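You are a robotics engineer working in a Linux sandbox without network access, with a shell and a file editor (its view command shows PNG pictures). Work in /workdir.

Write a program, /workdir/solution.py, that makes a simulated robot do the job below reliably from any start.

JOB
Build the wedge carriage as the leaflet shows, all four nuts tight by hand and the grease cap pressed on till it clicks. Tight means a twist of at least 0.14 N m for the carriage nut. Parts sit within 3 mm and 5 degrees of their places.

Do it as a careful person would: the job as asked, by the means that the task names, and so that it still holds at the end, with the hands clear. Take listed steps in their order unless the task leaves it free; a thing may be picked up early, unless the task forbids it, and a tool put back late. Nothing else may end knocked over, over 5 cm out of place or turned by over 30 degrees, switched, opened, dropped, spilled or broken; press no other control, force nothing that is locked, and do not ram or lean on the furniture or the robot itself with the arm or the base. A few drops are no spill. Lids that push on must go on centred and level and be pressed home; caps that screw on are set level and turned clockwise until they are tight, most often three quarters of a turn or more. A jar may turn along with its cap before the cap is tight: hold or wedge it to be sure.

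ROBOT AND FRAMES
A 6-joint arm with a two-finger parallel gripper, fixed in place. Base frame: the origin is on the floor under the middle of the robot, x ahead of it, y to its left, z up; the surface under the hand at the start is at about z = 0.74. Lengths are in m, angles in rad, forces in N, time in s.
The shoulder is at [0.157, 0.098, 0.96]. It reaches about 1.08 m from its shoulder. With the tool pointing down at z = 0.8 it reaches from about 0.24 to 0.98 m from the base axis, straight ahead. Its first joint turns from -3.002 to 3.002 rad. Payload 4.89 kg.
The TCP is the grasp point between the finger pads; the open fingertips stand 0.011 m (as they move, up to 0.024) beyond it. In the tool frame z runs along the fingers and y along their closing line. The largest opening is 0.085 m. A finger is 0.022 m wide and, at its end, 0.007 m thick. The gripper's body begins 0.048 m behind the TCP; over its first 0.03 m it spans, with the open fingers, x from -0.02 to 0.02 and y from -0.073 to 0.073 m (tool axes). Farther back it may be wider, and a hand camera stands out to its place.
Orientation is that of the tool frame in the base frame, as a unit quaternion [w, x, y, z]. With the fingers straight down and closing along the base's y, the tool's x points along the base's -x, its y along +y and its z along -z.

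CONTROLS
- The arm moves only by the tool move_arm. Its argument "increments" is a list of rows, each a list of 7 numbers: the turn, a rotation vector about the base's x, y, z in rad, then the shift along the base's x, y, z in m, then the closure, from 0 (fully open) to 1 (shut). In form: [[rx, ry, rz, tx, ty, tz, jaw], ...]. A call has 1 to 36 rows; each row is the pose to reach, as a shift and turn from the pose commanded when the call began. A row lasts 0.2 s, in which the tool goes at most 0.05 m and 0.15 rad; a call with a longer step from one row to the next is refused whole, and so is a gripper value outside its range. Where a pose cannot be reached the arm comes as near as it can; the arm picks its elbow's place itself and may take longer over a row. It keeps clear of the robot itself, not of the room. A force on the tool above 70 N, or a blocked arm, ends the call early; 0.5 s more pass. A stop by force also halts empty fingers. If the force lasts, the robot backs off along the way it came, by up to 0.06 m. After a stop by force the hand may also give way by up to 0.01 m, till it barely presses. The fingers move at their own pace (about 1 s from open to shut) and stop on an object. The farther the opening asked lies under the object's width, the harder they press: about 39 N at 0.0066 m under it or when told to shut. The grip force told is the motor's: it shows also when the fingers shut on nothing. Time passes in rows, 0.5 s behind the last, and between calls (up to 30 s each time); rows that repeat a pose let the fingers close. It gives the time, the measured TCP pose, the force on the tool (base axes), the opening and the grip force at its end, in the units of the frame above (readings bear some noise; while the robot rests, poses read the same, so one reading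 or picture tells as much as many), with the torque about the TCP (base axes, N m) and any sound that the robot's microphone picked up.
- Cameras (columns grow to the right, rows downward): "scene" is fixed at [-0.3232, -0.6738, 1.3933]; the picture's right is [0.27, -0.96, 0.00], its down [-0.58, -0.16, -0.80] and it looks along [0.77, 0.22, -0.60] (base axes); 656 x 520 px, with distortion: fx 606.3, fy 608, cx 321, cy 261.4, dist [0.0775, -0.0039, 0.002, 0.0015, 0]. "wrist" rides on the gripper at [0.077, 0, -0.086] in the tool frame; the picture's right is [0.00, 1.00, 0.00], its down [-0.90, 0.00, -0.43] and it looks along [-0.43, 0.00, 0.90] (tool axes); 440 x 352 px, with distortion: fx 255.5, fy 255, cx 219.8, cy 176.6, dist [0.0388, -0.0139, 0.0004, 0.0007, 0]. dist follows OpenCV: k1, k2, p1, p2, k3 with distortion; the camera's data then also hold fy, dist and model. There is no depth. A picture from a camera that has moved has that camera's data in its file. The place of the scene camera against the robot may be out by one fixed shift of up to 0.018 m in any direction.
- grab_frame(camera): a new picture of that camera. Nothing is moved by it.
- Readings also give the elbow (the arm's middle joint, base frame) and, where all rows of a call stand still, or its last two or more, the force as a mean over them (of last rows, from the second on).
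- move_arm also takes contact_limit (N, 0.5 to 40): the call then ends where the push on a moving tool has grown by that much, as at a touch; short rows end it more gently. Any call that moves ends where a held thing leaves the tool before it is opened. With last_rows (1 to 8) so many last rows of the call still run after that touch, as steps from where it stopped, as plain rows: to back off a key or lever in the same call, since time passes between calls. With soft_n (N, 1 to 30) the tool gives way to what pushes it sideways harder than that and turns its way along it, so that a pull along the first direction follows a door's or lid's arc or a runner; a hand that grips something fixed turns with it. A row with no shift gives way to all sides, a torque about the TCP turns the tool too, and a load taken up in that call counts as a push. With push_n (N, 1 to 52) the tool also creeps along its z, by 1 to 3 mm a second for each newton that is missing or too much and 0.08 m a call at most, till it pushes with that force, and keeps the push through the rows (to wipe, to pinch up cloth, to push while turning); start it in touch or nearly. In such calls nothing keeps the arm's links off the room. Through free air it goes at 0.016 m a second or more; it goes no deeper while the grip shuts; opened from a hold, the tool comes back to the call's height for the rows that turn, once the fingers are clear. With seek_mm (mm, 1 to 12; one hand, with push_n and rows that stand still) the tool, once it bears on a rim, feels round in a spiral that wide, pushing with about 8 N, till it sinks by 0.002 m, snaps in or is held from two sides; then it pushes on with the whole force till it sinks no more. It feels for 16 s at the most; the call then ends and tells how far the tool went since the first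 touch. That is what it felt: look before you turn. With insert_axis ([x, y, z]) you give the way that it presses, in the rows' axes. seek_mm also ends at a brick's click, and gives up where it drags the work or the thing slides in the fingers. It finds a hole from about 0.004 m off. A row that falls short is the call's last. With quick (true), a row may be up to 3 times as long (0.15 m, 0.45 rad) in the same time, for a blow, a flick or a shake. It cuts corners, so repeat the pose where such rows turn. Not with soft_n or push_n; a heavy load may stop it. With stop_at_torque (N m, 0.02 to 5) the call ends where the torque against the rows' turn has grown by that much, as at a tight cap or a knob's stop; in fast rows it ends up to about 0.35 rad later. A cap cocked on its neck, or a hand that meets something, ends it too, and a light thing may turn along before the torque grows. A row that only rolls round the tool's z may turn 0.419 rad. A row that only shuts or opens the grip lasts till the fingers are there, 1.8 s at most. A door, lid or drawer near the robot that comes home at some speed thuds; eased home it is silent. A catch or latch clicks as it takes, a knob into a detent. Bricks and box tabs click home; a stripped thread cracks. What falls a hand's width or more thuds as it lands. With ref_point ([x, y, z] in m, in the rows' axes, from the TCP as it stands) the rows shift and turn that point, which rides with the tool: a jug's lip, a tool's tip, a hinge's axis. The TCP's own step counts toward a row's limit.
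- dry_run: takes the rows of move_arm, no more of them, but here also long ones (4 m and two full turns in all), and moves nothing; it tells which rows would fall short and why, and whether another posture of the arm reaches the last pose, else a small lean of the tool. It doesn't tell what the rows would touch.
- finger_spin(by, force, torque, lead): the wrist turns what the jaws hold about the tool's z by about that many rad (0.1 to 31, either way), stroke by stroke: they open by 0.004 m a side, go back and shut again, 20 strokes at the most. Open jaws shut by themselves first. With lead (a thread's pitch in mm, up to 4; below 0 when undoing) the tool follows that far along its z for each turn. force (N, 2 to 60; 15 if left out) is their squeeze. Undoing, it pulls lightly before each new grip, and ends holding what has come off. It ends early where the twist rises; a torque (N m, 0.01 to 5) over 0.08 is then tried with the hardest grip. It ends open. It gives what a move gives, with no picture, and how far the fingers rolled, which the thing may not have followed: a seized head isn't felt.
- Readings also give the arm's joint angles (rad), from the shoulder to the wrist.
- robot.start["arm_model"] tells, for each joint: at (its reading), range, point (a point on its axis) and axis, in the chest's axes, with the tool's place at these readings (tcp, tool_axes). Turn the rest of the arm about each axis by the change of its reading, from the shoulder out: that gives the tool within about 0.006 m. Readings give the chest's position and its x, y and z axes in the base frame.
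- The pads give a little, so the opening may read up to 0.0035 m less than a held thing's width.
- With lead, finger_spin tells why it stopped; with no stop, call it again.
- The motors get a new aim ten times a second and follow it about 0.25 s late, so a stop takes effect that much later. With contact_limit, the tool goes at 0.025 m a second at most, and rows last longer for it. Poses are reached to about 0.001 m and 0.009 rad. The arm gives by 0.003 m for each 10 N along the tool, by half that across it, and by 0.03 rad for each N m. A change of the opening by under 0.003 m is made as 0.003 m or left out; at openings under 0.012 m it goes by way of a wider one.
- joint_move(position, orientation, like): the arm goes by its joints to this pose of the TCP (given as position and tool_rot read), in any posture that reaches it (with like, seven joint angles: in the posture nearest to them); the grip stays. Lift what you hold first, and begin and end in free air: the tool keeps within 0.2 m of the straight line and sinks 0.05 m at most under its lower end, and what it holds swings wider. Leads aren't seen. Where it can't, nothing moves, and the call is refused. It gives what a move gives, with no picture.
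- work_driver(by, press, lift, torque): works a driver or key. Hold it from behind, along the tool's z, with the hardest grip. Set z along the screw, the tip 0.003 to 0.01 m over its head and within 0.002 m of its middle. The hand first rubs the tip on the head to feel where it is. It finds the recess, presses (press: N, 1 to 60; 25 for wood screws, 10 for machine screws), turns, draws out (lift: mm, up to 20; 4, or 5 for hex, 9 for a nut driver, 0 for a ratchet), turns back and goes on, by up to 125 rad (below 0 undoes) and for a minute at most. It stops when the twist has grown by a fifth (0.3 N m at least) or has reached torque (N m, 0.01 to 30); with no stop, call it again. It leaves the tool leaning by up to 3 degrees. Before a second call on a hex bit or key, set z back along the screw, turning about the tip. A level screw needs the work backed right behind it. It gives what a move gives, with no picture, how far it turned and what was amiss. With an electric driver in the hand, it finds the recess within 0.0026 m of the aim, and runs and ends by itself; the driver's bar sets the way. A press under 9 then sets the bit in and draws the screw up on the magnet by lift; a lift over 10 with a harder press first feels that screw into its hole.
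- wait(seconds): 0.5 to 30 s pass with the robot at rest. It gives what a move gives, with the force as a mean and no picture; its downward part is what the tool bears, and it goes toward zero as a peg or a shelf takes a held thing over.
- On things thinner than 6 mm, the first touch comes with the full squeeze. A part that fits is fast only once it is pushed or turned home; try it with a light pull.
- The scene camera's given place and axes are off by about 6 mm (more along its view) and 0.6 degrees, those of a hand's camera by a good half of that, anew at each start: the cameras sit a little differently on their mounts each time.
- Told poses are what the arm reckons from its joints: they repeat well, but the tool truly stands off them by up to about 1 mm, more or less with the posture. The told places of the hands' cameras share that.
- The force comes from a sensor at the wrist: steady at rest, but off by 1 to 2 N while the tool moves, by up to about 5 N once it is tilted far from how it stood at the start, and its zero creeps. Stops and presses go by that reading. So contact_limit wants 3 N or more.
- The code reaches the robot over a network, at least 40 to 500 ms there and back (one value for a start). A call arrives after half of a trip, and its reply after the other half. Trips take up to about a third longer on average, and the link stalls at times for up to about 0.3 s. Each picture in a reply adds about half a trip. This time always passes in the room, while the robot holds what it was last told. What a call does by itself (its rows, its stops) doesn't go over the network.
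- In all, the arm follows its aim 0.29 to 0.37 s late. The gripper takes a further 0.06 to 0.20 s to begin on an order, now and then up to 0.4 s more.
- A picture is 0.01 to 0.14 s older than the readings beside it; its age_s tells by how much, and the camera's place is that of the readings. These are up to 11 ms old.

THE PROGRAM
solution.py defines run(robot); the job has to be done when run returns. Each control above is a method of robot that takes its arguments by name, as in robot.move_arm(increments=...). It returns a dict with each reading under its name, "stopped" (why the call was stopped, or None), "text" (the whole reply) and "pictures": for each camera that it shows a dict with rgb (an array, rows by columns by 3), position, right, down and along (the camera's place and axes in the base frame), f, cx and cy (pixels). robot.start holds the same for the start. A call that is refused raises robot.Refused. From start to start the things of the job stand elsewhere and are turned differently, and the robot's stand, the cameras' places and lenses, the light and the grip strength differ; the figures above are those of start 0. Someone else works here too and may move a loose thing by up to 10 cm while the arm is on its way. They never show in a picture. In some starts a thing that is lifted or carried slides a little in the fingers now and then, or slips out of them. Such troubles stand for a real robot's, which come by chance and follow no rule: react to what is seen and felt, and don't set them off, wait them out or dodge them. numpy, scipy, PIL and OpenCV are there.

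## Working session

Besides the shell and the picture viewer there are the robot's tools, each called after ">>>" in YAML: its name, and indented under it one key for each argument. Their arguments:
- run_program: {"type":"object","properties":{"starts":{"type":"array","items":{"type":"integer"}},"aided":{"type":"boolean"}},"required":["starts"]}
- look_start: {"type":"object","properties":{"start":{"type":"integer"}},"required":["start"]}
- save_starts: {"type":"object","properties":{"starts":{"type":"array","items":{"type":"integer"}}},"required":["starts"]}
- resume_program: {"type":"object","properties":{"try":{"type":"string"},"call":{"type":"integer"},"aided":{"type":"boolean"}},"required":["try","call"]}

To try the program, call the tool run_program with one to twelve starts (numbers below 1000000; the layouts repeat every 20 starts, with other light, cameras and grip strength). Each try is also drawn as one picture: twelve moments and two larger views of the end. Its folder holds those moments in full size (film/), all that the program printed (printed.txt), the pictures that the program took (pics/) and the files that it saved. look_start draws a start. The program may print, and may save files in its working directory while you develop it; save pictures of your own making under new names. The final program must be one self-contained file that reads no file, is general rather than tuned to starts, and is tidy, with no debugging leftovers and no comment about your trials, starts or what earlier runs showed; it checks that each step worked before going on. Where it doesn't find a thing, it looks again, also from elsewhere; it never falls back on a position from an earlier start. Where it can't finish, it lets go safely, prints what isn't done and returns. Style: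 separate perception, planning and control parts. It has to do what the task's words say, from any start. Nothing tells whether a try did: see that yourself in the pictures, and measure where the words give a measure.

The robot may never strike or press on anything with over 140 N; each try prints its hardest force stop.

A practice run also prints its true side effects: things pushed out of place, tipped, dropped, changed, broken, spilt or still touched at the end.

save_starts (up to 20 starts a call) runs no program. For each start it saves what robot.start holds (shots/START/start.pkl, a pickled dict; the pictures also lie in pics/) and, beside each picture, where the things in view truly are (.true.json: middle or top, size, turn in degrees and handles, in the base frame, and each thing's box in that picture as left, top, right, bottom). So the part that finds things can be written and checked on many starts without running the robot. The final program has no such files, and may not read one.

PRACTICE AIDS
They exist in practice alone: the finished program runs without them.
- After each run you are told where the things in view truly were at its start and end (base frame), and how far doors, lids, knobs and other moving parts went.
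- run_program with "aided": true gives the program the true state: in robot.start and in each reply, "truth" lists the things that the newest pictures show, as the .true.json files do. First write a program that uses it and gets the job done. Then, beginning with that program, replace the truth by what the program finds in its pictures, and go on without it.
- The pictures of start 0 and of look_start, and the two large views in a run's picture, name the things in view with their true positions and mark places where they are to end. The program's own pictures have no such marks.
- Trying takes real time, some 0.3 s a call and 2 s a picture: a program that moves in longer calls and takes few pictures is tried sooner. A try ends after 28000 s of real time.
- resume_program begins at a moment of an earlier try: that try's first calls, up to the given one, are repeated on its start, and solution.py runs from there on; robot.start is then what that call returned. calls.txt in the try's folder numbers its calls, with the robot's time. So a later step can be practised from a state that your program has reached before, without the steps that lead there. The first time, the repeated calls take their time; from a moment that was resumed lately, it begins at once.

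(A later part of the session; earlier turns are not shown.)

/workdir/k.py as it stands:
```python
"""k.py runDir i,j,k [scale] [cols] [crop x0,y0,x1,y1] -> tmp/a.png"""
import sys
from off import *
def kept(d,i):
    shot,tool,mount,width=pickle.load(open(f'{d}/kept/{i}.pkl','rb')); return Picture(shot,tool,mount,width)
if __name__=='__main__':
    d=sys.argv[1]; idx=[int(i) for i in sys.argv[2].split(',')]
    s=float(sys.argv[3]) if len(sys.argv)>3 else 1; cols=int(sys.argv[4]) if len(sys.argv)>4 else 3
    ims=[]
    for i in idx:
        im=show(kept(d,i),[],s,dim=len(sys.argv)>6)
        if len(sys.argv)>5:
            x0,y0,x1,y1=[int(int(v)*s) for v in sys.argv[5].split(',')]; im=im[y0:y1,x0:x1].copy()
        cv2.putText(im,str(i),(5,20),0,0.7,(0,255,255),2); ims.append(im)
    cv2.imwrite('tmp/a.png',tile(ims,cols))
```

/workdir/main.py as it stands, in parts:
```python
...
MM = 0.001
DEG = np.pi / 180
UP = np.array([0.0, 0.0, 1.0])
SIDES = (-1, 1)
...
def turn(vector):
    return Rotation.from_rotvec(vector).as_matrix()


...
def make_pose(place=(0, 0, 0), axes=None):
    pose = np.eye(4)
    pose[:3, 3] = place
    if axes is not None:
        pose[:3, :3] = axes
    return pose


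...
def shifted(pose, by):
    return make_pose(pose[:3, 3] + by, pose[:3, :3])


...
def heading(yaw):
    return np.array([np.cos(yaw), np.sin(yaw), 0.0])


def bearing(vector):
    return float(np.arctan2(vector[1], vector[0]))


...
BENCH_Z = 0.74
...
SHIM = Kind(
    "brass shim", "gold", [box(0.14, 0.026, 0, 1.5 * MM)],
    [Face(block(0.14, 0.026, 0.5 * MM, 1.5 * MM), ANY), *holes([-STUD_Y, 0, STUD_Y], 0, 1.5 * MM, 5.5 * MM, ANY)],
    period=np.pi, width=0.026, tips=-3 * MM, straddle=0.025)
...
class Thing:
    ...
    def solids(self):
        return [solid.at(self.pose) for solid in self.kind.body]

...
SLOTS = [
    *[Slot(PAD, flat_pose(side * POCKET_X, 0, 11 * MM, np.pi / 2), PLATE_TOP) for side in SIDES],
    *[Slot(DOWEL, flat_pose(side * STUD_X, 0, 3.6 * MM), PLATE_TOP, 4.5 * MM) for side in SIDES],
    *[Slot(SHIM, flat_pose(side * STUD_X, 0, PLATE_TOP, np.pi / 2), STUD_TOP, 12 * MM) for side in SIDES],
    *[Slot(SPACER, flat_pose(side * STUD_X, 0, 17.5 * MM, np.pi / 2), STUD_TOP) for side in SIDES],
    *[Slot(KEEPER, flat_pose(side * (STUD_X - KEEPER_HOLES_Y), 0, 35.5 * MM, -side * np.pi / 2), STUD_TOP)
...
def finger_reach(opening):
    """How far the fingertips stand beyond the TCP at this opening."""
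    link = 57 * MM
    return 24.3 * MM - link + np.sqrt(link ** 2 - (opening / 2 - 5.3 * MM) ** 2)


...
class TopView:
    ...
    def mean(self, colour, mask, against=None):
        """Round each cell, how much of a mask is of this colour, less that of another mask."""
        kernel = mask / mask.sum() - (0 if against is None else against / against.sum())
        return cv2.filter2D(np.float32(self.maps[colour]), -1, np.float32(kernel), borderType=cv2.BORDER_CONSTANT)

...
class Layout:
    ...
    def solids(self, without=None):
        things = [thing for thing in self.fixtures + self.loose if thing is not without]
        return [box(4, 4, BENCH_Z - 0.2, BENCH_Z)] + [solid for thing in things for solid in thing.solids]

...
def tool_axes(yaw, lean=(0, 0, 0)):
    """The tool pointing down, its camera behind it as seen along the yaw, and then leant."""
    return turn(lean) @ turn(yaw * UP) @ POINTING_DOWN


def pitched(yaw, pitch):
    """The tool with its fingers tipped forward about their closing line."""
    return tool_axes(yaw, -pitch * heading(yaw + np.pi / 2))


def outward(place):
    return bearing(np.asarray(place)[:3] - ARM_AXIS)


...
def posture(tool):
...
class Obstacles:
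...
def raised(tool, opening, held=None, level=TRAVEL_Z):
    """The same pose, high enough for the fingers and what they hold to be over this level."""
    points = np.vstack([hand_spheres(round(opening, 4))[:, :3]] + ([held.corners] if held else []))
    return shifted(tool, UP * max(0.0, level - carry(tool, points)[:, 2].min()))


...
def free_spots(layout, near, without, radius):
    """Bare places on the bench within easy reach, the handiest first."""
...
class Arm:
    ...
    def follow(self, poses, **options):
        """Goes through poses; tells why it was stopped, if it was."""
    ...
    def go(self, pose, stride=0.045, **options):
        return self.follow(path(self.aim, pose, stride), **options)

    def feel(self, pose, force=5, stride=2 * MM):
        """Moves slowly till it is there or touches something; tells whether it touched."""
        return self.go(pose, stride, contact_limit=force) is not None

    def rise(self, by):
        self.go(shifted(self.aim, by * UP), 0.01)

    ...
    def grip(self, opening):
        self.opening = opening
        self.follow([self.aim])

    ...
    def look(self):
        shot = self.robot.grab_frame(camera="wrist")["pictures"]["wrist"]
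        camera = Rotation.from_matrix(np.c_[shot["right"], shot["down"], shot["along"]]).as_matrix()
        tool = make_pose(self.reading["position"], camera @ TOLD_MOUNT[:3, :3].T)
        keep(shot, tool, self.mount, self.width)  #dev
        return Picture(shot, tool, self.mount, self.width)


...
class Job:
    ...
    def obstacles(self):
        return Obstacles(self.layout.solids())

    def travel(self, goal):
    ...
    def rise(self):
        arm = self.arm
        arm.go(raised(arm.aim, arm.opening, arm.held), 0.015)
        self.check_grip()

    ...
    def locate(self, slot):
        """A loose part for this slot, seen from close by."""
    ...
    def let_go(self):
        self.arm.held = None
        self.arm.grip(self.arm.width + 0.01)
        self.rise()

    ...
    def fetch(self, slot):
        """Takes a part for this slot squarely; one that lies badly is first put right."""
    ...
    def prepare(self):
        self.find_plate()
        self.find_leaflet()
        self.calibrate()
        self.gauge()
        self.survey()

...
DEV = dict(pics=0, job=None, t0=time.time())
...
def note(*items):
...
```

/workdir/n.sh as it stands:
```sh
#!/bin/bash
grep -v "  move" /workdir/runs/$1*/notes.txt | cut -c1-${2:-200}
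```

View /workdir/tmp/a1.png

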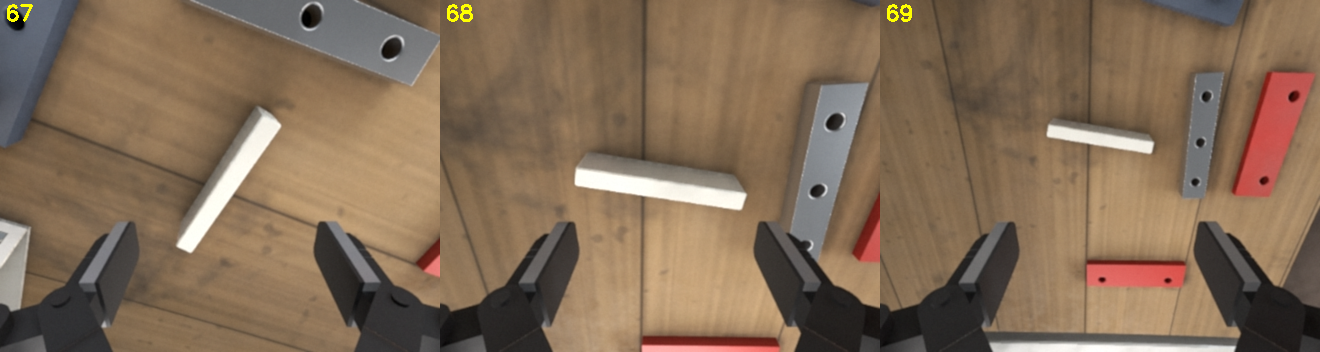

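View /workdir/tmp/a2.png

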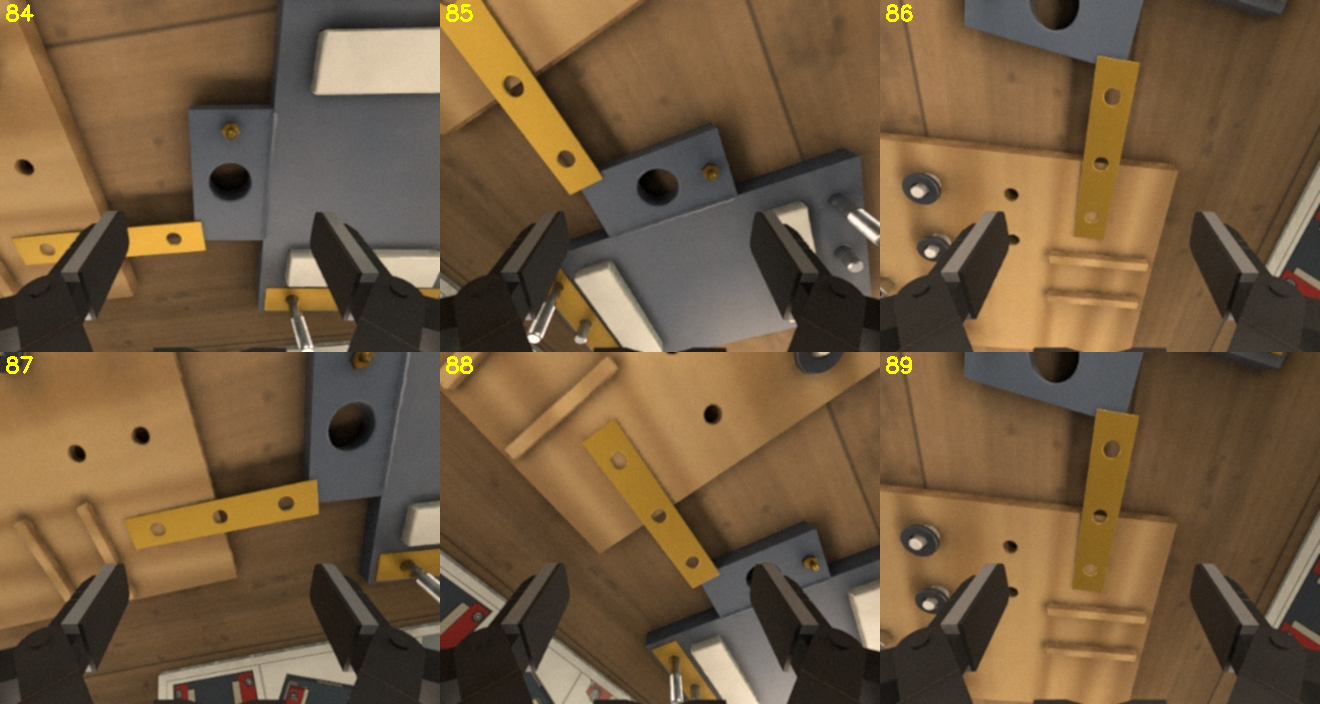

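View /workdir/tmp/a3.png

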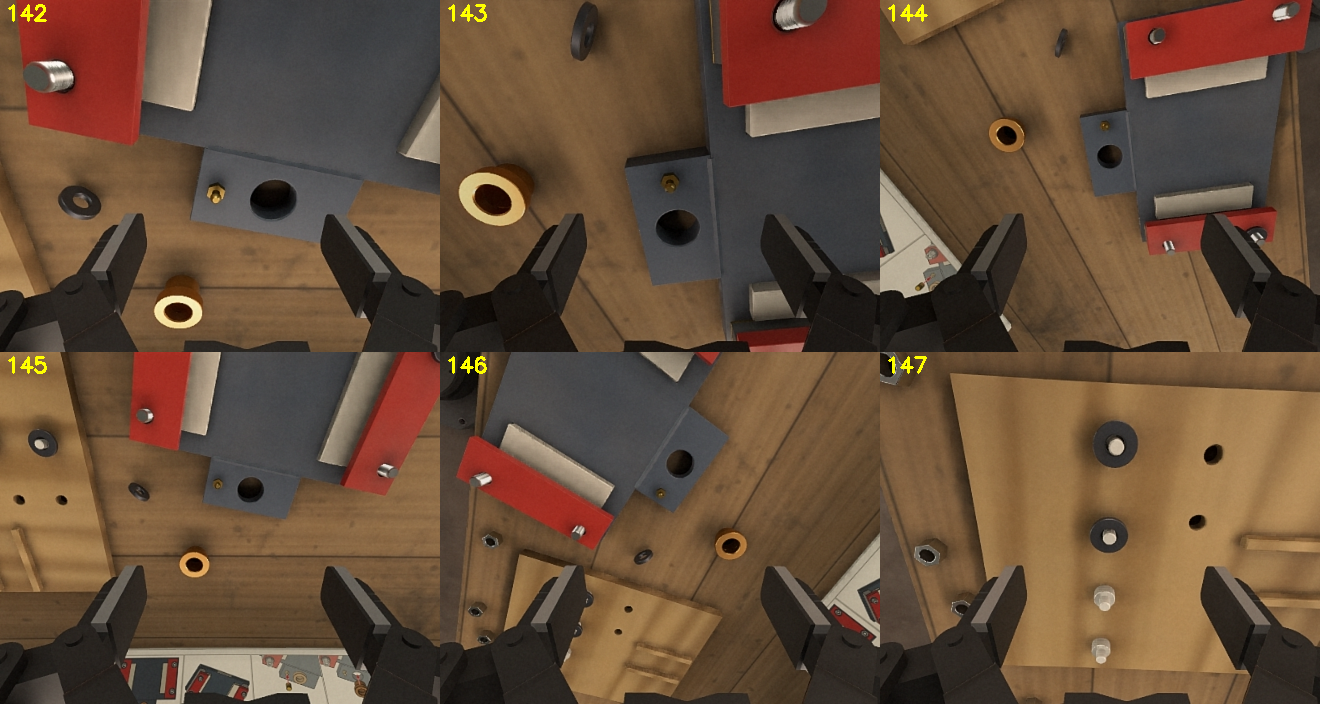

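```bash
cd /workdir && ./n.sh 019_start208 190 | grep -B12 -A16 "SETBACK" | cut -c1-170; echo ======; ./n.sh 019_start213 190 | grep -B4 -A10 "SETBACK" | cut -c1-170
```

```text
[526s p86]    slide [ 0.1  0.2 -0.7  0.  11.2 -0.5] 0.92 shift 0.4
[529s p86]    down 12.1 [ 0.9 -0.4 -0.3]
[542s p86]    touch True 0.03 [0.9 0.1 0.5]
[543s p86] SLOT 6 spacer bar real 660 cpu 30
[555s p89]   search spacer bar 0.08 0.97(0.4328,-0.3548,0.7490) 0.32(0.3649,-0.3862,0.7490) 0.30(0.5008,-0.3233,0.7490) 0.30(0.4742,-0.4291,0.7490)
[569s p90]   picked spacer bar w 0.0259 at [-0.4  -0.01 22.1 ] fit [ 0.1  0.2 -0.2  0.3 -0.6 -0.9] 0.94 259 shift 0.5
[578s p91]    slide [-0.4  0.2  0.9 -0.2 -8.9 -0.4] 0.92 shift 0.6
[578s p91]    plate [-0.08 -0.1   2.83] 1.0 56
[580s p91]    entering [0. 0.] False 37.2 inside 38.5 [ 0.8 -0.1 -4.2]
[580s p92]    slide [-0.  -0.1  0.   0.   2.2  0.2] 0.9 shift 0.3
[585s p92]    down 11.8 [ 1.5 -0.2 -4.6]
[597s p92]    touch False -0.3 [0.7 1.  4.1]
[599s p92] SETBACK the spacer bar isn't home
[612s p95]   search spacer bar 0.08 0.66(0.5964,-0.6385,0.7668) 0.15(0.5189,-0.6186,0.7630) 0.13(0.6656,-0.6348,0.7490) 0.11(0.6337,-0.5875,0.7630)
[623s p96]   picked spacer bar w 0.0259 at [-0.44  0.07 21.64] fit [ 0.4  0.   0.2  0.3  5.9 -1.4] 0.91 261 shift 1.0
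[626s p97]    slide [ -0.4   0.3   1.   -0.2 -12.9  -1.4] 0.9 shift 0.8
[626s p97]    plate [-0.02 -0.31  2.54] 1.0 55
[628s p97]    entering [0. 0.] False 37.1 inside 38.5 [ 1.5  0.5 -4.3]
[628s p98]    slide [-0.   0.   0.1  0.1 -0.1 -0.7] 0.88 shift 0.2
[632s p98]    down 0.5 [ 0.8 -0.6 -2.2]
[644s p98]    touch True -0.5 [1.1 0.  0.8]
[646s p98] SLOT 7 spacer bar real 814 cpu 32
[658s p101]   search spacer bar 0.08 0.97(0.5552,-0.3308,0.7490) 0.30(0.4863,-0.2641,0.7490) 0.26(0.6089,-0.3829,0.7490) 0.17(0.4484,-0.2540,0.7490)
[670s p102]   picked spacer bar w 0.0259 at [ 0.07 -0.09 22.3 ] fit [-0.3  0.2  0.2  0.  -3.1 -0.5] 0.96 259 shift 0.6
[678s p103]    slide [-0.7 -0.2  0.9 -0.1 -6.  -5.6] 0.95 shift 1.3
[678s p103]    plate [-0.35 -0.01 -0.6 ] 1.0 57
[680s p103]    entering [0. 0.] False 37.3 inside 38.5 [ 1.1 -0.2 -4.2]
[680s p104]    slide [-0.3 -0.  -0.2 -0.1  8.7 -2.9] 0.88 shift 1.0
[684s p104]    down -0.2 [0.2 0.8 0.8]
[696s p104]    touch True -0.3 [ 1.1 -0.2  0.1]
[698s p104] SLOT 8 keeper bar real 887 cpu 33
[711s p107]   search keeper bar 0.08 0.92(0.8248,-0.2203,0.7450) 0.26(0.7789,-0.1490,0.7450) 0.21(0.8700,-0.2903,0.7450) 0.17(0.8395,-0.1526,0.7450)
[722s p108]   picked keeper bar w 0.0419 at [ 0.02 -0.41 19.6 ] fit [-0.1  0.1  0.3 -0.2 -0.7 -1.4] 0.97 261 shift 0.4
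[730s p109]    slide [-0.1 -0.1 -0.1 -0.4 -1.2 -1. ] 0.94 shift 0.4
[730s p109]    plate [-0.04  0.24  0.34] 0.96 70
[732s p109]    entering [0. 0.] False 19.7 inside 20.5 [ 1.1  0.1 -4.1]
[732s p110]    slide [-0.1 -0.1 -0.1 -0.3 -1.1 -0.8] 0.95 shift 0.3
[735s p110]    down 0.1 [ 1.3 -0.5 -1.5]
[746s p110]    touch False -0.2 [0.3 1.2 4.9]
[748s p110] SETBACK the keeper bar isn't home
[761s p113]   search keeper bar 0.08 0.70(0.5922,-0.6312,0.7802) 0.07(0.5820,-0.6850,0.7450) 0.07(0.6461,-0.6463,0.7450) 0.07(0.5151,-0.6530,0.7590)
[771s p114]   picked keeper bar w 0.0419 at [-0.17 -0.03 18.89] fit [-0.1  0.2  0.3 -0.3 -4.3 -4. ] 0.81 258 shift 0.7
[774s p115]    slide [ 0.1  0.  -0.2 -0.1  2.9 -1.2] 0.97 shift 0.3
[774s p115]    plate [-0.07 -0.09  1.53] 1.0 56
[776s p115]    entering [0. 0.] False 19.4 inside 20.5 [ 1.6 -0.3 -4.3]
[776s p116]    slide [ 0.1 -0.  -0.2  0.4  2.9 -0.1] 0.97 shift 0.3
[778s p116]    down -0.0 [-0.4  0.   1.3]
[790s p116]    touch True -0.4 [1.  0.1 0.8]
[792s p116] SLOT 9 keeper bar real 1025 cpu 35
[804s p119]   search keeper bar 0.08 0.95(0.7103,-0.2356,0.7450) 0.26(0.6389,-0.1900,0.7450) 0.22(0.7789,-0.2793,0.7450) 0.18(0.6954,-0.1679,0.7450)
[816s p120]   picked keeper bar w 0.0419 at [ 0.09 -0.02 19.1 ] fit [-0.1  0.2  0.4  0.1  1.  -0.3] 0.97 259 shift 0.6
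[824s p121]    slide [ 0.2 -0.  -0.2 -0.1 -0.4 -2.2] 0.92 shift 0.5
[824s p121]    plate [ 0.04 -0.09 -1.06] 0.96 56
[826s p121]    entering [0. 0.] False 19.5 inside 20.5 [ 0.9 -0.3 -4. ]
[826s p122]    slide [ 0.2 -0.  -0.2 -0.3 -0.4 -2.2] 0.91 shift 0.5
[829s p122]    down 0.6 [2.7 0.2 0.6]
======
[152s p47]    dowel pin 0.95(0.741,-0.539,0.754) L0.71(0.479,-0.829,0.745) L0.50(0.703,-0.463,0.759) L0.47(0.677,-0.488,0.759)
[152s p47] SLOT 0 wear pad real 190 cpu 26
[189s p50]   search wear pad 0.08 0.96(0.9547,-0.2708,0.7462) 0.40(0.8716,-0.2669,0.7462) 0.35(0.9814,-0.2191,0.7462) 0.19(0.9077,-0.3317,0.7462)
[189s p50]   rearrange wear pad None None
[189s p50] SETBACK the wear pad can't be taken where it lies
[201s p53]   search wear pad 0.08 0.98(0.8984,-0.2169,0.7462) 0.44(0.9288,-0.3225,0.7462) 0.43(0.8707,-0.2687,0.7462) 0.34(0.9815,-0.2191,0.7462)
[215s p54]   picked wear pad w 0.0299 at [ 0.22 -0.32 24.35] fit [ 0.1  0.4 -0.3  0.3  3.4 -0.4] 0.96 141 shift 0.8
[224s p55]    slide [ 0.1  0.  -0.   0.4 -1.7  0. ] 0.96 shift 0.2
[224s p55]    plate [-0.01 -0.13  2.32] 0.93 115
[226s p55]    entering [0. 0.] False 1.7 inside 2.000000000000001 [0.  0.1 0.1]
[226s p56]    slide [-0.   0.   0.1  0.4 -0.7  0.5] 0.96 shift 0.1
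[228s p56]    down 0.1 [-0.7  0.2  4.4]
[238s p56]    touch True 0.4 [-0.8  0.7  2.5]
[240s p56] SLOT 1 wear pad real 265 cpu 27
[252s p59]   search wear pad 0.08 0.97(0.9548,-0.2708,0.7462) 0.35(0.9817,-0.2191,0.7462) 0.22(0.9369,-0.2171,0.7462) 0.21(0.8951,-0.3761,0.7462)
```

```bash
cd /workdir && for s in 208 213 216; do echo == $s; ./n.sh 019_start$s 190 | grep -E "rearrange|spin|pressed|sought|touch" | cut -c1-130 | awk '{printf "%s | ", $0} END {print ""}' | sed 's/np.float64//g; s/  */ /g' | cut -c1-4200; done
```

```text
== 208
[190s p51] rearrange wear pad None -0.90630778703665 | [256s p57] touch True 0.3 [ 0.2 -0.4 0.5] | [310s p64] touch True 0.2 [ 0.6 -0.2 0.1] | [363s p69] sought 6.0 [-0.3 0.2 6. -5.4 -6.1 13.2] | [375s p69] touch True 5.8 [ 0.7 -0.7 0.5] | [378s p69] pressed 0.3 [-6.3 9.7 50.1] | [432s p74] sought 5.4 [ -0.2 1.4 5.4 -16.7 7.1 -16.3] | [442s p74] touch True 6.5 [ 0.4 -0.4 0.6] | [446s p74] pressed -0.1 [-4.8 7.9 48.6] | [494s p80] touch True -0.09 [ 0.7 -0.6 0.5] | [542s p86] touch True 0.03 [0.9 0.1 0.5] | [597s p92] touch False -0.3 [0.7 1. 4.1] | [644s p98] touch True -0.5 [1.1 0. 0.8] | [696s p104] touch True -0.3 [ 1.1 -0.2 0.1] | [746s p110] touch False -0.2 [0.3 1.2 4.9] | [790s p116] touch True -0.4 [1. 0.1 0.8] | [841s p122] touch True -0.2 [ 1.2 -0.2 0.6] | [886s p127] touch True -0.11 [ 1.3 -0.3 0.6] | [929s p132] touch True -0.21 [ 1.2 -0.4 0.8] | [972s p137] touch True -0.2 [ 1.1 -0.5 0.8] | [1015s p142] touch True -0.21 [ 1.6 -0.6 1.1] | [1114s p147] spin None 18.326 w 0.0259 z 0.8209 | [1175s p147] spin None 15.708 w 0.0259 z 0.8175 | [1200s p147] spin the twist at the wrist rose to the torque asked for 2.217 w 0.0262 z 0.8171 | [1211s p147] touch True -0.1 [ 1.5 -0.3 0.4] | [1307s p152] spin None 18.326 w 0.0259 z 0.8216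 | [1368s p152] spin None 15.708 w 0.0259 z 0.8178 | [1393s p152] spin the twist at the wrist rose to the torque asked for 2.217 w 0.0262 z 0.8173 | [1403s p152] touch True -0.2 [ 1.8 -0.2 0.8] | [1502s p157] spin None 18.326 w 0.0259 z 0.8226 | [1564s p157] spin None 15.708 w 0.0259 z 0.8198 | [1588s p157] spin the twist at the wrist rose to the torque asked for 2.217 w 0.0259 z 0.8192 | [1598s p157] touch True 0.1 [1.5 0.3 0.2] | [1695s p162] spin None 18.5 w 0.0272 z 0.8214 | [1757s p162] spin None 15.708 w 0.0259 z 0.8186 | [1782s p162] spin the twist at the wrist rose to the torque asked for 2.217 w 0.0259 z 0.8186 | [1792s p162] touch True 0.1 [1.3 0.2 0.4] | [1805s p165] rearrange flanged bush ((-0.9396926207859082), (0.0053810850139270885), array([ 0.3511, -0.539 | [1877s p170] touch True 0.6 [1.5 0.7 0. ] | [1881s p170] pressed 0.43 [-4.6 14.5 49.5] | [1927s p175] touch True 1.7 [ 1.6 -0.2 -0.2] | [1931s p175] pressed 0.0 [-4.2 13.7 49.9] | 
== 213
[189s p50] rearrange wear pad None None | [238s p56] touch True 0.4 [-0.8 0.7 2.5] | [252s p59] rearrange wear pad None -0.9659258262890682 | [314s p65] touch True 0.3 [0.6 0.4 0.8] | [369s p70] sought 3.7 [ -0.5 -0.5 3.7 7.5 -4. -12.1] | [381s p70] touch True 4.5 [0.2 0.2 0.5] | [385s p70] pressed 0.4 [-8.4 7.1 50.2] | [400s p73] rearrange dowel pin ((-0.8660254037844386), (0.003490242184606289), array([ 0.2848, -0.7873, 0.7 | [465s p78] sought 4.6 [-0.4 -0.3 4.6 6.1 -2.3 -3.2] | [478s p78] touch True 3.8 [-0.2 0.5 0.2] | [482s p78] pressed 0.3 [-6.8 12.6 49. ] | [531s p84] touch True 0.23 [0.3 0.6 0.5] | [581s p90] touch True 0.2 [0.4 0.1 0.8] | [631s p96] touch True -0.3 [0.7 0.5 0.1] | [678s p102] touch True 0.0 [0.8 0.7 0.6] | [731s p108] touch True -0.1 [0.6 0.4 0.1] | [780s p115] touch True -0.1 [0.4 0.6 0.9] |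 [822s p120] touch True 0.1 [0.3 0.8 0.9] | [866s p125] touch True 0.08 [-0.3 0.9 0.4] | [909s p130] touch True 0.1 [0.5 0.2 0.7] | [950s p135] touch True 0.1 [0. 1. 1.] | [1046s p140] spin None 18.151 w 0.0264 z 0.8211 | [1107s p140] spin None 15.708 w 0.0264 z 0.8188 | [1132s p140] spin the twist at the wrist rose to the torque asked for 2.251 w 0.0264 z 0.8186 | [1141s p140] touch True 0.1 [-0.4 1. 0.7] | [1240s p145] spin None 18.326 w 0.026 z 0.8194 | [1301s p145] spin None 15.708 w 0.0264 z 0.8151 | [1326s p145] spin the twist at the wrist rose to the torque asked for 2.234 w 0.0264 z 0.815 | [1336s p145] touch True 0.1 [-0.8 1.4 1.5] | [1432s p150] spin None 18.5 w 0.0264 z 0.8217 | [1493s p150] spin None 15.708 w 0.0264 z 0.8175 | [1518s p150] spin the twist at the wrist rose to the torque asked for 2.234 w 0.0264 z 0.8171 | [1528s p150] touch True -0.0 [-0.1 0.5 0.4] | [1624s p155] spin None 18.5 w 0.0273 z 0.821 | [1685s p155] spin None 15.708 w 0.0264 z 0.8173 | [1710s p155] spin the twist at the wrist rose to the torque asked for 2.234 w 0.0264 z 0.8172 | [1720s p155] touch True 0.2 [0. 0.7 0.3] | [1778s p162] sought 3.9 [-0.2 0.1 3.9 3.5 -7.9 73. ] | [1790s p162] touch True 5.37 [0.1 0.5 0.2] | [1795s p162] pressed 0.27 [-7.1 9. 49.2] | [1842s p167] touch True 1.8 [-0.4 1.3 1.1] | [1846s p167] pressed -0.1 [-10.6 12.8 49.8] | 
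== 216
[250s p56] touch True 0.5 [0.1 0.3 0.1] | [303s p63] touch True 0.7 [-0.4 0.3 0. ] | [358s p68] sought 4.7 [-0. -0.4 4.7 11.8 -3.2 -5.4] | [370s p68] touch True 4.9 [-0.4 0.3 0.2] | [374s p68] pressed 0.6 [-8.4 10.7 48.8] | [429s p73] sought 4.9 [ -0.3 0.1 4.9 -2. 0.5 -16.1] | [442s p73] touch True 5.5 [-0.4 0.7 0.4] | [446s p73] pressed 0.2 [-2.9 12.8 49.8] | [496s p79] touch True 0.51 [-0.2 0.5 1.1] | [563s p88] touch True 0.31 [0. 0.6 0.9] | [620s p96] touch True 0.2 [0. 0. 0.] | [670s p102] touch True 0.0 [-0.2 0.7 0.5] | [724s p108] touch True 0.0 [-1.6 2. 3.5] | [814s p119] touch True 0.1 [-0.9 3.2 6.4] | [857s p124] touch True 0.18 [-0.2 0.6 0. ] | [904s p129] touch True 0.29 [-0.1 1. 0.7] | [947s p134] touch True 0.18 [-0.1 1.5 2.4] | [990s p139] touch True 0.29 [-0.2 0.7 0.7] | [1089s p144] spin None 18.5 w 0.0261 z 0.8208 | [1149s p144] spin None 15.708 w 0.0261 z 0.8174 | [1173s p144] spin the twist at the wrist rose to the torque asked for 2.286 w 0.0261 z 0.8169 | [1183s p144] touch True 0.3 [0.2 0.9 0.4] | [1280s p149] spin None 18.5 w 0.0261 z 0.8213 | [1341s p149] spin None 15.708 w 0.0261 z 0.8185 | [1365s p149] spin the twist at the wrist rose to the torque asked for 2.286 w 0.0261 z 0.8183 | [1375s p149] touch True 0.3 [ 0.2 -0.1 0. ] | [1471s p154] spin None 18.85 w 0.0273 z 0.8208 | [1531s p154] spin None 15.708 w 0.0261 z 0.8178 | [1555s p154] spin the twist at the wrist rose to the torque asked for 1.868 w 0.0261 z 0.8178 | [1565s p154] touch True 0.4 [ 1. 0.6 -0.1] | [1661s p159] spin None 18.85 w 0.0261 z 0.8206 | [1722s p159] spin None 15.708 w 0.0261 z 0.8173 | [1746s p159] spin the twist at the wrist rose to the torque asked for 1.885 w 0.0261 z 0.8171 | [1756s p159] touch True 0.3 [ 0.4 0.7 -0.2] | [1769s p162] rearrange flanged bush ((-0.9999999999999999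), (0.005462790894740371), array([ 0.4698, -0.6696, | [1847s p167] sought 6.7 [ 0.1 -0.1 6.7 0.4 3.2 1. ] | [1860s p167] touch True 7.1 [ 0.4 0.6 -0.3] | [1864s p167] pressed 0.7 [-7.7 14.1 49.6] | [1911s p172] touch True 2.0 [ 0.1 -0.4 -0.2] | [1915s p172] pressed 0.1 [-6.5 13.2 49.9] | 
```

```bash
cd /workdir && python k.py runs/019_start210 71,72,76,77,81,82 3 3 150,140,290,260 && cp tmp/a.png tmp/a1.png; cat off.py; cat res.py; ls start0 start0/pics; ls runs/019_start210 | head -30
```

```text
import glob,pickle,json,time
from main import *
from dev import tile
np.set_printoptions(precision=4,suppress=True,linewidth=200)
NOM=make_pose((0.077,0,-0.0855),np.array([[0,1,0],[-0.9026,0,-0.4304],[-0.4304,0,0.9026]]).T)
NOM[:3,:3]=Rotation.from_matrix(NOM[:3,:3]).as_matrix()
def toolof(w,d):
    Rc=Rotation.from_matrix(np.c_[w['right'],w['down'],w['along']]).as_matrix()
    return make_pose(d['position'],Rc@NOM[:3,:3].T)
def pics(L,tag,mount=NOM): return [Picture(w,toolof(w,d),mount,d['width']) for t,w,d,*_ in L if t==tag]
def survey(s): return pickle.load(open(glob.glob(f'runs/00[45]_start{s}/log.pkl')[0],'rb'))
def truth(s): return json.load(open(f'shots/{s%20}/pics/000_scene.true.json'))['things']
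def show(p,items=(),s=2,dim=True):
    im=np.clip(p.rgb[:,:,::-1],0,255).astype(np.uint8).copy()
    if dim: im[p.free==0]=im[p.free==0]//2+np.array([60,0,60],np.uint8)
    im=cv2.resize(im,None,fx=s,fy=s,interpolation=cv2.INTER_CUBIC)
    for faces,pose in items:
        for u in outline_points(faces,pose,p)[1]: cv2.circle(im,tuple(np.round((u+0.5)*s-0.5).astype(int).tolist()),1 if s>2 else 0,(0,255,0),-1)
    return im
def loaded(s):
    L=survey(s); T=truth(s)
    pl=[t for t in T if t['name']=='carriage plate'][0]
    plate=flat_pose(*pl['centre'][:2],0.74,pl['yaw']*DEG)@flat_pose(0,-0.025,0)
    P=pics(L,'plate')+pics(L,'survey')
    m,plate,q=fit_mount(plate,P); return P,plate,T
import sys,pickle
d,n=sys.argv[1].rstrip('/'),sys.argv[2]
t=pickle.load(open(f'{d}/state{n}.pkl','rb'))['time']
calls=[l.split() for l in open(f'{d}/calls.txt')]
c=min(calls,key=lambda c:abs(float(c[1])-t)+(0.3 if c[3]=='grab_frame' else 0))
open('/workdir/resume.txt','w').write(d); print(t,c)
start0:
pics

start0/pics:
000_scene.json
000_scene.png
000_wrist.json
000_wrist.png
calls.txt
film
film.png
kept
notes.txt
pics
printed.txt
solution.py
state0.pkl
state1.pkl
state10.pkl
state11.pkl
state12.pkl
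state13.pkl
state2.pkl
state3.pkl
state4.pkl
state5.pkl
state6.pkl
state7.pkl
state8.pkl
state9.pkl
```

View /workdir/tmp/a1.png

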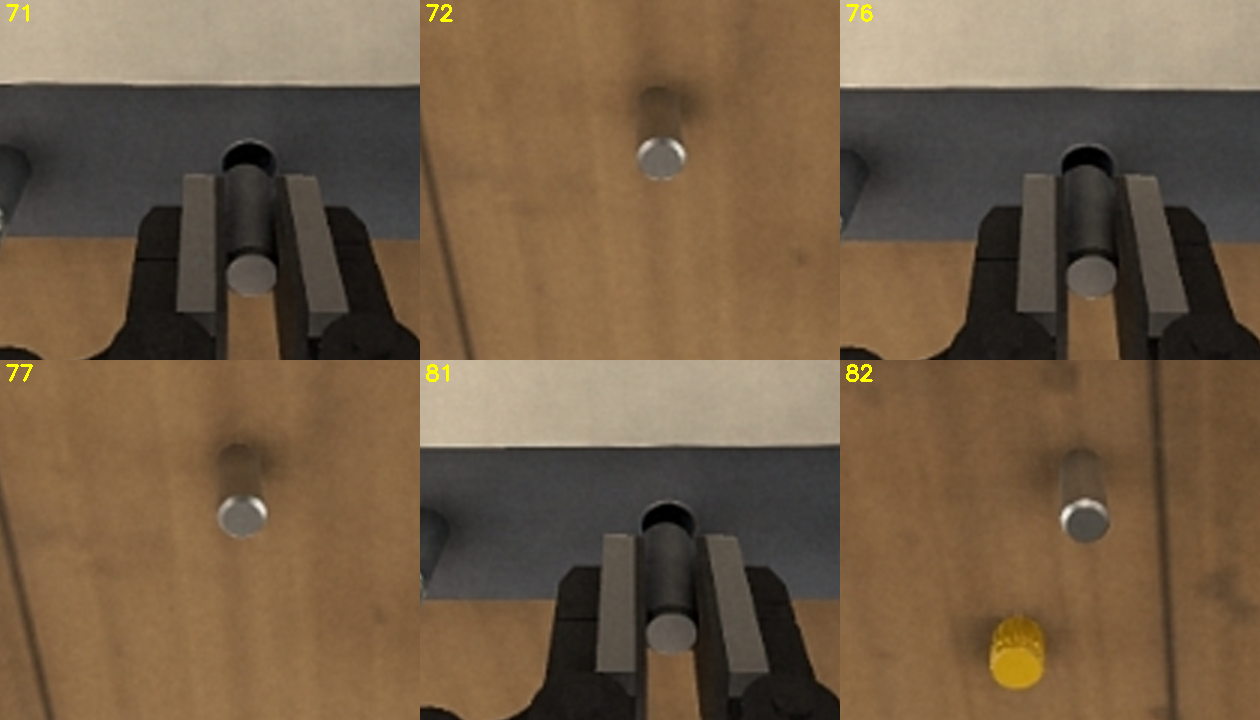

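View /workdir/start0/pics/000_scene.png

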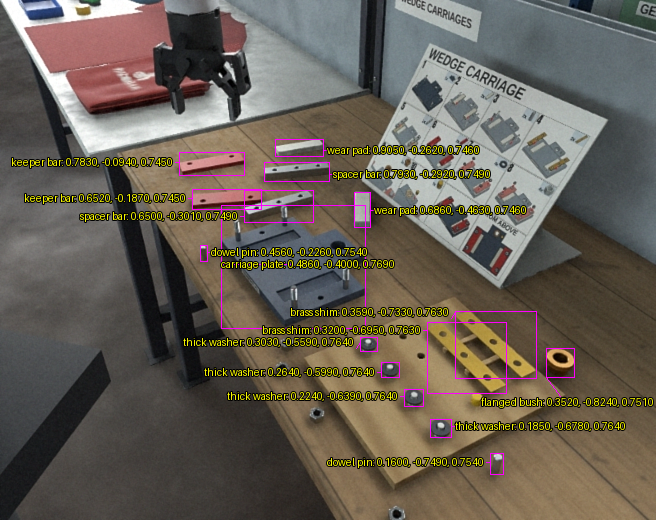

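```bash
cd /workdir && cat > x2.py <<'EOF'

def run(robot):
    job = Job(robot)
    DEV["job"] = job
    arm, layout = job.arm, job.layout
    job.prepare()
    slot = SLOTS[4]
    variant = None
    def drop_flat():
        spots = free_spots(layout, arm.pose[:3, 3], None, 0.08)
        spot = spots[0]
        best = None
        for yaw in outward(spot) + np.arange(-90, 91, 30) * DEG:
            tool = make_pose(spot + UP * (finger_reach(0.026) + 2 * MM), tool_axes(yaw))
            room = job.obstacles().room(shifted(tool, 0.003 * UP), 0.05, arm.held)
            room = min(Obstacles(layout.solids()[1:]).room(tool, 0.05, arm.held), 0.03)
            if best is None or room > best[0]: best = room, tool
        tool = best[1]
        job.travel(raised(tool, arm.opening, arm.held))
        arm.feel(tool, 6, 4 * MM)
        pose = arm.pose @ arm.held.pose
        pose[2, 3] = BENCH_Z
        layout.loose.append(Thing(SHIM, pose, 3.0))
        job.let_go()
    job.fetch(slot)
    drop_flat()
    SHIMS = [t for t in layout.loose if t.kind is SHIM]
    for name, pitch, roll, force, mode in (("plain", 0, 0, 2, "still"), ("press10", 0, 0, 10, "still"), ("pushn", 0, 0, 8, "push"),
                              ("pitch", 0.4, 0, 4, "still"), ("pitch press", 0.4, 0, 12, "still"), ("roll", 0, 0.1, 5, "still"), ("press25", 0, 0, 25, "still"),
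                              ("roll big", 0, 0.3, 5, "still"), ("plain0", 0, 0, 0, "still")):
        thing = job.locate(slot)
        note("TRY", name, thing.pose[:3, 3])
        if thing.pose[2, 3] > BENCH_Z + 0.005:
            note("not the flat one"); break
        yaws = [bearing(thing.pose[:, 0]) + k * np.pi for k in (0, 1)]
        yaw = min(yaws, key=lambda y: abs(posture(make_pose(thing.middle + 0.03 * UP, tool_axes(y))).roll))
        axes = turn(roll * heading(yaw)) @ pitched(yaw, pitch)
        opening = 0.034
        tips = np.array([(x, s * opening / 2, finger_reach(opening)) for x in (-0.011, 0.011) for s in SIDES]) @ axes.T
        place = thing.pose[:3, 3] - np.r_[tips.mean(0)[:2], tips[:, 2].min()]
        tool = make_pose(place, axes)
        arm.opening = opening
        job.travel(raised(tool, opening))
        arm.grip(opening)
        arm.feel(shifted(tool, 6 * MM * UP), 6, 5 * MM)
        t = arm.feel(shifted(tool, -5 * MM * UP), 4)
        note("  touch", t, (arm.pose - tool)[2, 3], arm.force)
        arm.go(shifted(arm.aim, -UP * (force - arm.force[2]) / 2600))
        note("  force", arm.force)
        if mode == "push":
            arm.opening = 0.019
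            arm.follow([arm.aim] * 8, push_n=force)
        else:
            arm.grip(0.019)
        note("  closed", arm.width, arm.force, arm.reading["finger_force"])
        arm.look()
        arm.rise(0.012)
        note("  lifted", arm.width, arm.force, arm.reading["finger_force"])
        arm.look()
        if arm.width > 0.022:
            arm.rise(0.04)
            robot.wait(seconds=2)
            arm.look()
            note("  HELD", arm.width)
            arm.feel(shifted(arm.aim, -0.05 * UP), 5, 5 * MM)
        arm.grip(0.04)
        thing.worth = 3.0
        job.rise()
EOF
cat main.py x2.py > solution.py; python -c "import solution"
```

```text
(no output)
```

>>> run_program:
  starts: [100,102]

```text
start 100: the program ran to its end; ended at 521 s after 278 calls; force stops 0; side effects: none; picture: runs/020_start100/film.png
truly, at the start (base frame, m): carriage plate middle [0.486, -0.4, 0.769], turned -134.0 degrees; wear pad middle [0.686, -0.464, 0.746], turned -77.0 degrees; dowel pin middle [0.456, -0.226, 0.754], turned -49.0 degrees; brass shim middle [0.32, -0.695, 0.763], turned -45.0 degrees; spacer bar middle [0.649, -0.301, 0.749], turned -136.0 degrees; keeper bar middle [0.652, -0.187, 0.745], turned -156.0 degrees; thick washer middle [0.303, -0.559, 0.764], turned -135.0 degrees; thick washer middle [0.264, -0.599, 0.764], turned -135.0 degrees; wear pad middle [0.905, -0.262, 0.746], turned -145.0 degrees; dowel pin middle [0.16, -0.749, 0.754], turned 44.0 degrees; brass shim middle [0.358, -0.733, 0.763], turned -45.0 degrees; spacer bar middle [0.793, -0.292, 0.749], turned 27.0 degrees; keeper bar middle [0.783, -0.094, 0.745], turned 37.0 degrees; thick washer middle [0.224, -0.639, 0.764], turned -135.0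 degrees; thick washer middle [0.184, -0.678, 0.764], turned -135.0 degrees; flanged bush middle [0.352, -0.825, 0.751], turned 110.0 degrees
truly, at the end (base frame, m): carriage plate middle [0.486, -0.4, 0.769], turned -134.0 degrees; wear pad middle [0.686, -0.464, 0.746], turned -77.0 degrees; dowel pin middle [0.456, -0.226, 0.754], turned -49.0 degrees; brass shim middle [0.036, -0.822, 0.741], turned -92.0 degrees; spacer bar middle [0.649, -0.301, 0.749], turned -136.0 degrees; keeper bar middle [0.652, -0.187, 0.745], turned -156.0 degrees; thick washer middle [0.303, -0.559, 0.764], turned -135.0 degrees; thick washer middle [0.264, -0.599, 0.764], turned -135.0 degrees; wear pad middle [0.905, -0.262, 0.746], turned -145.0 degrees; dowel pin middle [0.16, -0.749, 0.754], turned 44.0 degrees; brass shim middle [0.358, -0.733, 0.763], turned -45.0 degrees; spacer bar middle [0.793, -0.292, 0.749], turned 27.0 degrees; keeper bar middle [0.783, -0.094, 0.745], turned 37.0 degrees; thick washer middle [0.224, -0.639, 0.764], turned -135.0 degrees; thick washer middle [0.184, -0.678, 0.764], turned -135.0 degrees; flanged bush middle [0.352, -0.825, 0.751], turned 110.0 degrees

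start 102: the program ran to its end; ended at 504 s after 276 calls; force stops 0; side effects: none; picture: runs/020_start102/film.png
truly, at the start (base frame, m): carriage plate middle [0.455, -0.441, 0.769], turned -137.0 degrees; wear pad middle [0.692, -0.294, 0.746], turned 143.0 degrees; dowel pin middle [0.291, -0.387, 0.754], turned 2.0 degrees; brass shim middle [0.285, -0.66, 0.763], turned -45.0 degrees; spacer bar middle [0.527, -0.226, 0.749], turned 42.0 degrees; keeper bar middle [0.637, -0.121, 0.745], turned -138.0 degrees; thick washer middle [0.268, -0.524, 0.764], turned -135.0 degrees; thick washer middle [0.228, -0.564, 0.764], turned -135.0 degrees; wear pad middle [0.686, -0.413, 0.746], turned 139.0 degrees; dowel pin middle [0.55, -0.577, 0.754], turned 124.0 degrees; brass shim middle [0.323, -0.698, 0.763], turned -45.0 degrees; spacer bar middle [0.583, -0.172, 0.749], turned -134.0 degrees; keeper bar middle [0.817, -0.119, 0.745], turned 31.0 degrees; thick washer middle [0.189, -0.603, 0.764], turned -135.0 degrees; thick washer middle [0.149, -0.643, 0.764], turned -135.0 degrees; flanged bush middle [0.446, -0.664, 0.751], turned 31.0 degrees
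truly, at the end (base frame, m): carriage plate middle [0.455, -0.441, 0.769], turned -137.0 degrees; wear pad middle [0.692, -0.294, 0.746], turned 143.0 degrees; brass shim middle [0.084, -0.817, 0.741], turned -87.0 degrees; spacer bar middle [0.527, -0.226, 0.749], turned 42.0 degrees; wear pad middle [0.686, -0.413, 0.746], turned 139.0 degrees; dowel pin middle [0.55, -0.577, 0.754], turned 124.0 degrees; brass shim middle [0.323, -0.698, 0.763], turned -45.0 degrees; spacer bar middle [0.583, -0.172, 0.749], turned -134.0 degrees; flanged bush middle [0.446, -0.664, 0.751], turned 31.0 degrees; carriage nut middle [0.156, -0.463, 0.745], turned -45.0 degrees; carriage nut middle [0.089, -0.549, 0.745], turned -82.0 degrees; carriage nut middle [0.039, -0.672, 0.745], turned -45.0 degrees; carriage parts board middle [0.242, -0.617, 0.755], turned -135.0 degrees
```

```bash
cd /workdir && for s in 100 102; do ./n.sh 020_start$s 150 | sed -n '/TRY/,$p' | grep -v search | sed 's/^\[[0-9]*s //' | awk '{printf "%s |", $0} /TRY/{print ""}' | sed 's/  */ /g'; echo; done
```

```text
p54] TRY plain [ 0.0374 -0.8132 0.74 ] |
p54] touch True -0.00028628863797985904 [-0.2 -0.2 0.7] |p54] force [-0.2 0.1 2.2] |p54] closed 0.0195 [-0.1 0.6 6. ] 0.2 |p55] lifted 0.0195 [-0.1 -0.6 -0.5] 0.1 |p59] TRY press10 [ 0.0373 -0.8136 0.74 ] |
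p59] touch True -0.000386288637979848 [-0.2 0.4 0.2] |p59] force [0.2 2. 7.4] |p59] closed 0.0195 [0. 0. 0.2] 0.1 |p60] lifted 0.0195 [ 0.3 0.2 -0.6] 0.0 |p64] TRY pushn [ 0.0373 -0.8141 0.74 ] |
p64] touch True -8.628863797988107e-05 [ 0.2 -0.1 0.4] |p64] force [0.4 1.1 5.9] |p64] closed 0.0177 [1.8 0. 8.3] 1.7 |p65] lifted 0.02 [ 0.5 0. -0.9] 0.0 |p69] TRY pitch [ 0.0372 -0.815 0.74 ] |
p69] touch True -0.00014748172613043842 [ 0.6 -0.8 -0.5] |p69] force [ 1.5 -1.4 3.3] |p69] closed 0.0255 [ 1.2 -0.7 3.1] 19.2 |p70] lifted 0.0255 [ 0.8 -0.7 -1.8] 18.5 |p72] HELD 0.0255 |p75] TRY pitch press [ 0.0366 -0.8151 0.74 ] |
p75] touch True -4.748172613044943e-05 [ 0.9 -1.1 0.3] |p75] force [1. 0.3 7.2] |p75] closed 0.0255 [ 1.4 -0.4 9.1] 20.9 |p76] lifted 0.0255 [ 1.1 0.1 -1.8] 21.3 |p78] HELD 0.0255 |p81] TRY roll [ 0.0362 -0.8153 0.74 ] |
p81] touch True 0.0001318785614032869 [0.4 0. 0.5] |p81] force [0.6 0.4 3.6] |p81] closed 0.0192 [-0.7 1.9 4.5] 1.3 |p82] lifted 0.0187 [ 0.5 -0.3 -0.4] 0.0 |p86] TRY press25 [ 0.0361 -0.8183 0.74 ] |
p86] touch True -0.00018628863797987005 [ 0.3 -0.1 0.3] |p86] force [ 0.8 3.2 15.9] |p86] closed 0.0179 [ 2.1 4.8 20.7] 5.0 |p87] lifted 0.0195 [ 0.4 -0.5 -1. ] 0.0 |p91] TRY roll big [ 0.0366 -0.8193 0.74 ] |
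p91] touch True 0.001420982552409189 [-0.3 1.1 0.4] |p91] force [-0.2 1.5 3.7] |p91] closed 0.0195 [-0.3 0.6 2.1] 0.0 |p92] lifted 0.0195 [-0.1 0.6 -0.9] 0.1 |p96] TRY plain0 [ 0.0364 -0.8216 0.74 ] |
p96] touch True -0.00018628863797987005 [ 0.7 0.1 -0.1] |p96] force [ 0.8 0. -0.5] |p96] closed 0.0192 [0. 0.4 4.2] 0.0 |p97] lifted 0.0195 [ 0.6 -0.2 -0.8] 0.1 |
p53] TRY plain [ 0.084 -0.8066 0.74 ] |
p53] touch True -0.000786288637979915 [-0.4 0.1 1.3] |p53] force [-0.3 0.3 1.3] |p53] closed 0.0191 [-0.3 0.3 6.2] 0.0 |p54] lifted 0.0191 [-0.5 0.5 0.4] 0.1 |p58] TRY press10 [ 0.084 -0.806 0.74 ] |
p58] touch True -0.000686288637979926 [-0.4 0.7 1.2] |p58] force [-0.3 1.3 6.1] |p58] closed 0.0191 [-0.7 4.3 11.6] 1.9 |p59] lifted 0.0188 [0.1 0.6 0.7] 0.0 |p63] TRY pushn [ 0.0839 -0.8055 0.74 ] |
p63] touch True -0.000586288637979937 [-0.9 0.5 0.9] |p63] force [-0.4 1.8 6.5] |p63] closed 0.0188 [-0.5 0.6 1.8] 0.0 |p64] lifted 0.0188 [-0.4 0.5 0.4] 0.0 |p68] TRY pitch [ 0.0843 -0.8124 0.74 ] |
p68] touch True -0.0006474817261303834 [-0.4 0.6 1.7] |p68] force [-0.7 0.4 3.3] |p68] closed 0.0257 [-1.3 0.6 5.6] 27.5 |p69] lifted 0.0257 [-0.6 0.3 0.1] 27.5 |p71] HELD 0.0257 |p74] TRY pitch press [ 0.084 -0.813 0.74 ] |
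p74] touch True -0.0004474817261304054 [-1.1 0.5 1.8] |p74] force [-1.4 2.8 9.3] |p74] closed 0.0257 [-0.9 0.2 10.5] 27.4 |p75] lifted 0.0257 [-0.6 0.5 0.5] 27.8 |p77] HELD 0.0257 |p80] TRY roll [ 0.0836 -0.813 0.74 ] |
p80] touch True -6.812143859680209e-05 [-0.5 -0.1 1.1] |p80] force [-0.6 0. 3.3] |p80] closed 0.0191 [-1.3 2.2 5.9] 1.4 |p81] lifted 0.0188 [-0.3 0.2 0.4] 0.1 |p85] TRY press25 [ 0.0834 -0.8152 0.74 ] |
p85] touch True -0.000786288637979915 [-0.5 0.4 2.2] |p85] force [ 0.3 5.7 19. ] |p85] closed 0.0182 [-0.1 5.2 21.4] 4.5 |p86] lifted 0.0201 [-0.8 0.5 1.2] 0.3 |p90] TRY roll big [ 0.0839 -0.8146 0.74 ] |
p90] touch True 0.0008209825524092551 [-0.4 -0.3 1.3] |p90] force [-0.2 -0.2 3.5] |p90] closed 0.0191 [-0.2 0.4 3.6] 0.1 |p91] lifted 0.0191 [-0.4 -0.4 0.8] 0.0 |p95] TRY plain0 [ 0.0841 -0.8167 0.74 ] |
p95] touch True -0.000786288637979915 [-0.3 0.1 2.1] |p95] force [-0.8 0.3 1.2] |p95] closed 0.0195 [-0.4 0.3 4.1] 0.2 |p96] lifted 0.0195 [-0.2 0.3 0.8] 0.0 |
```

```bash
cd /workdir && python k.py runs/020_start100 69,70,71,75,76,77 1 3
```

```text
(no output)
```

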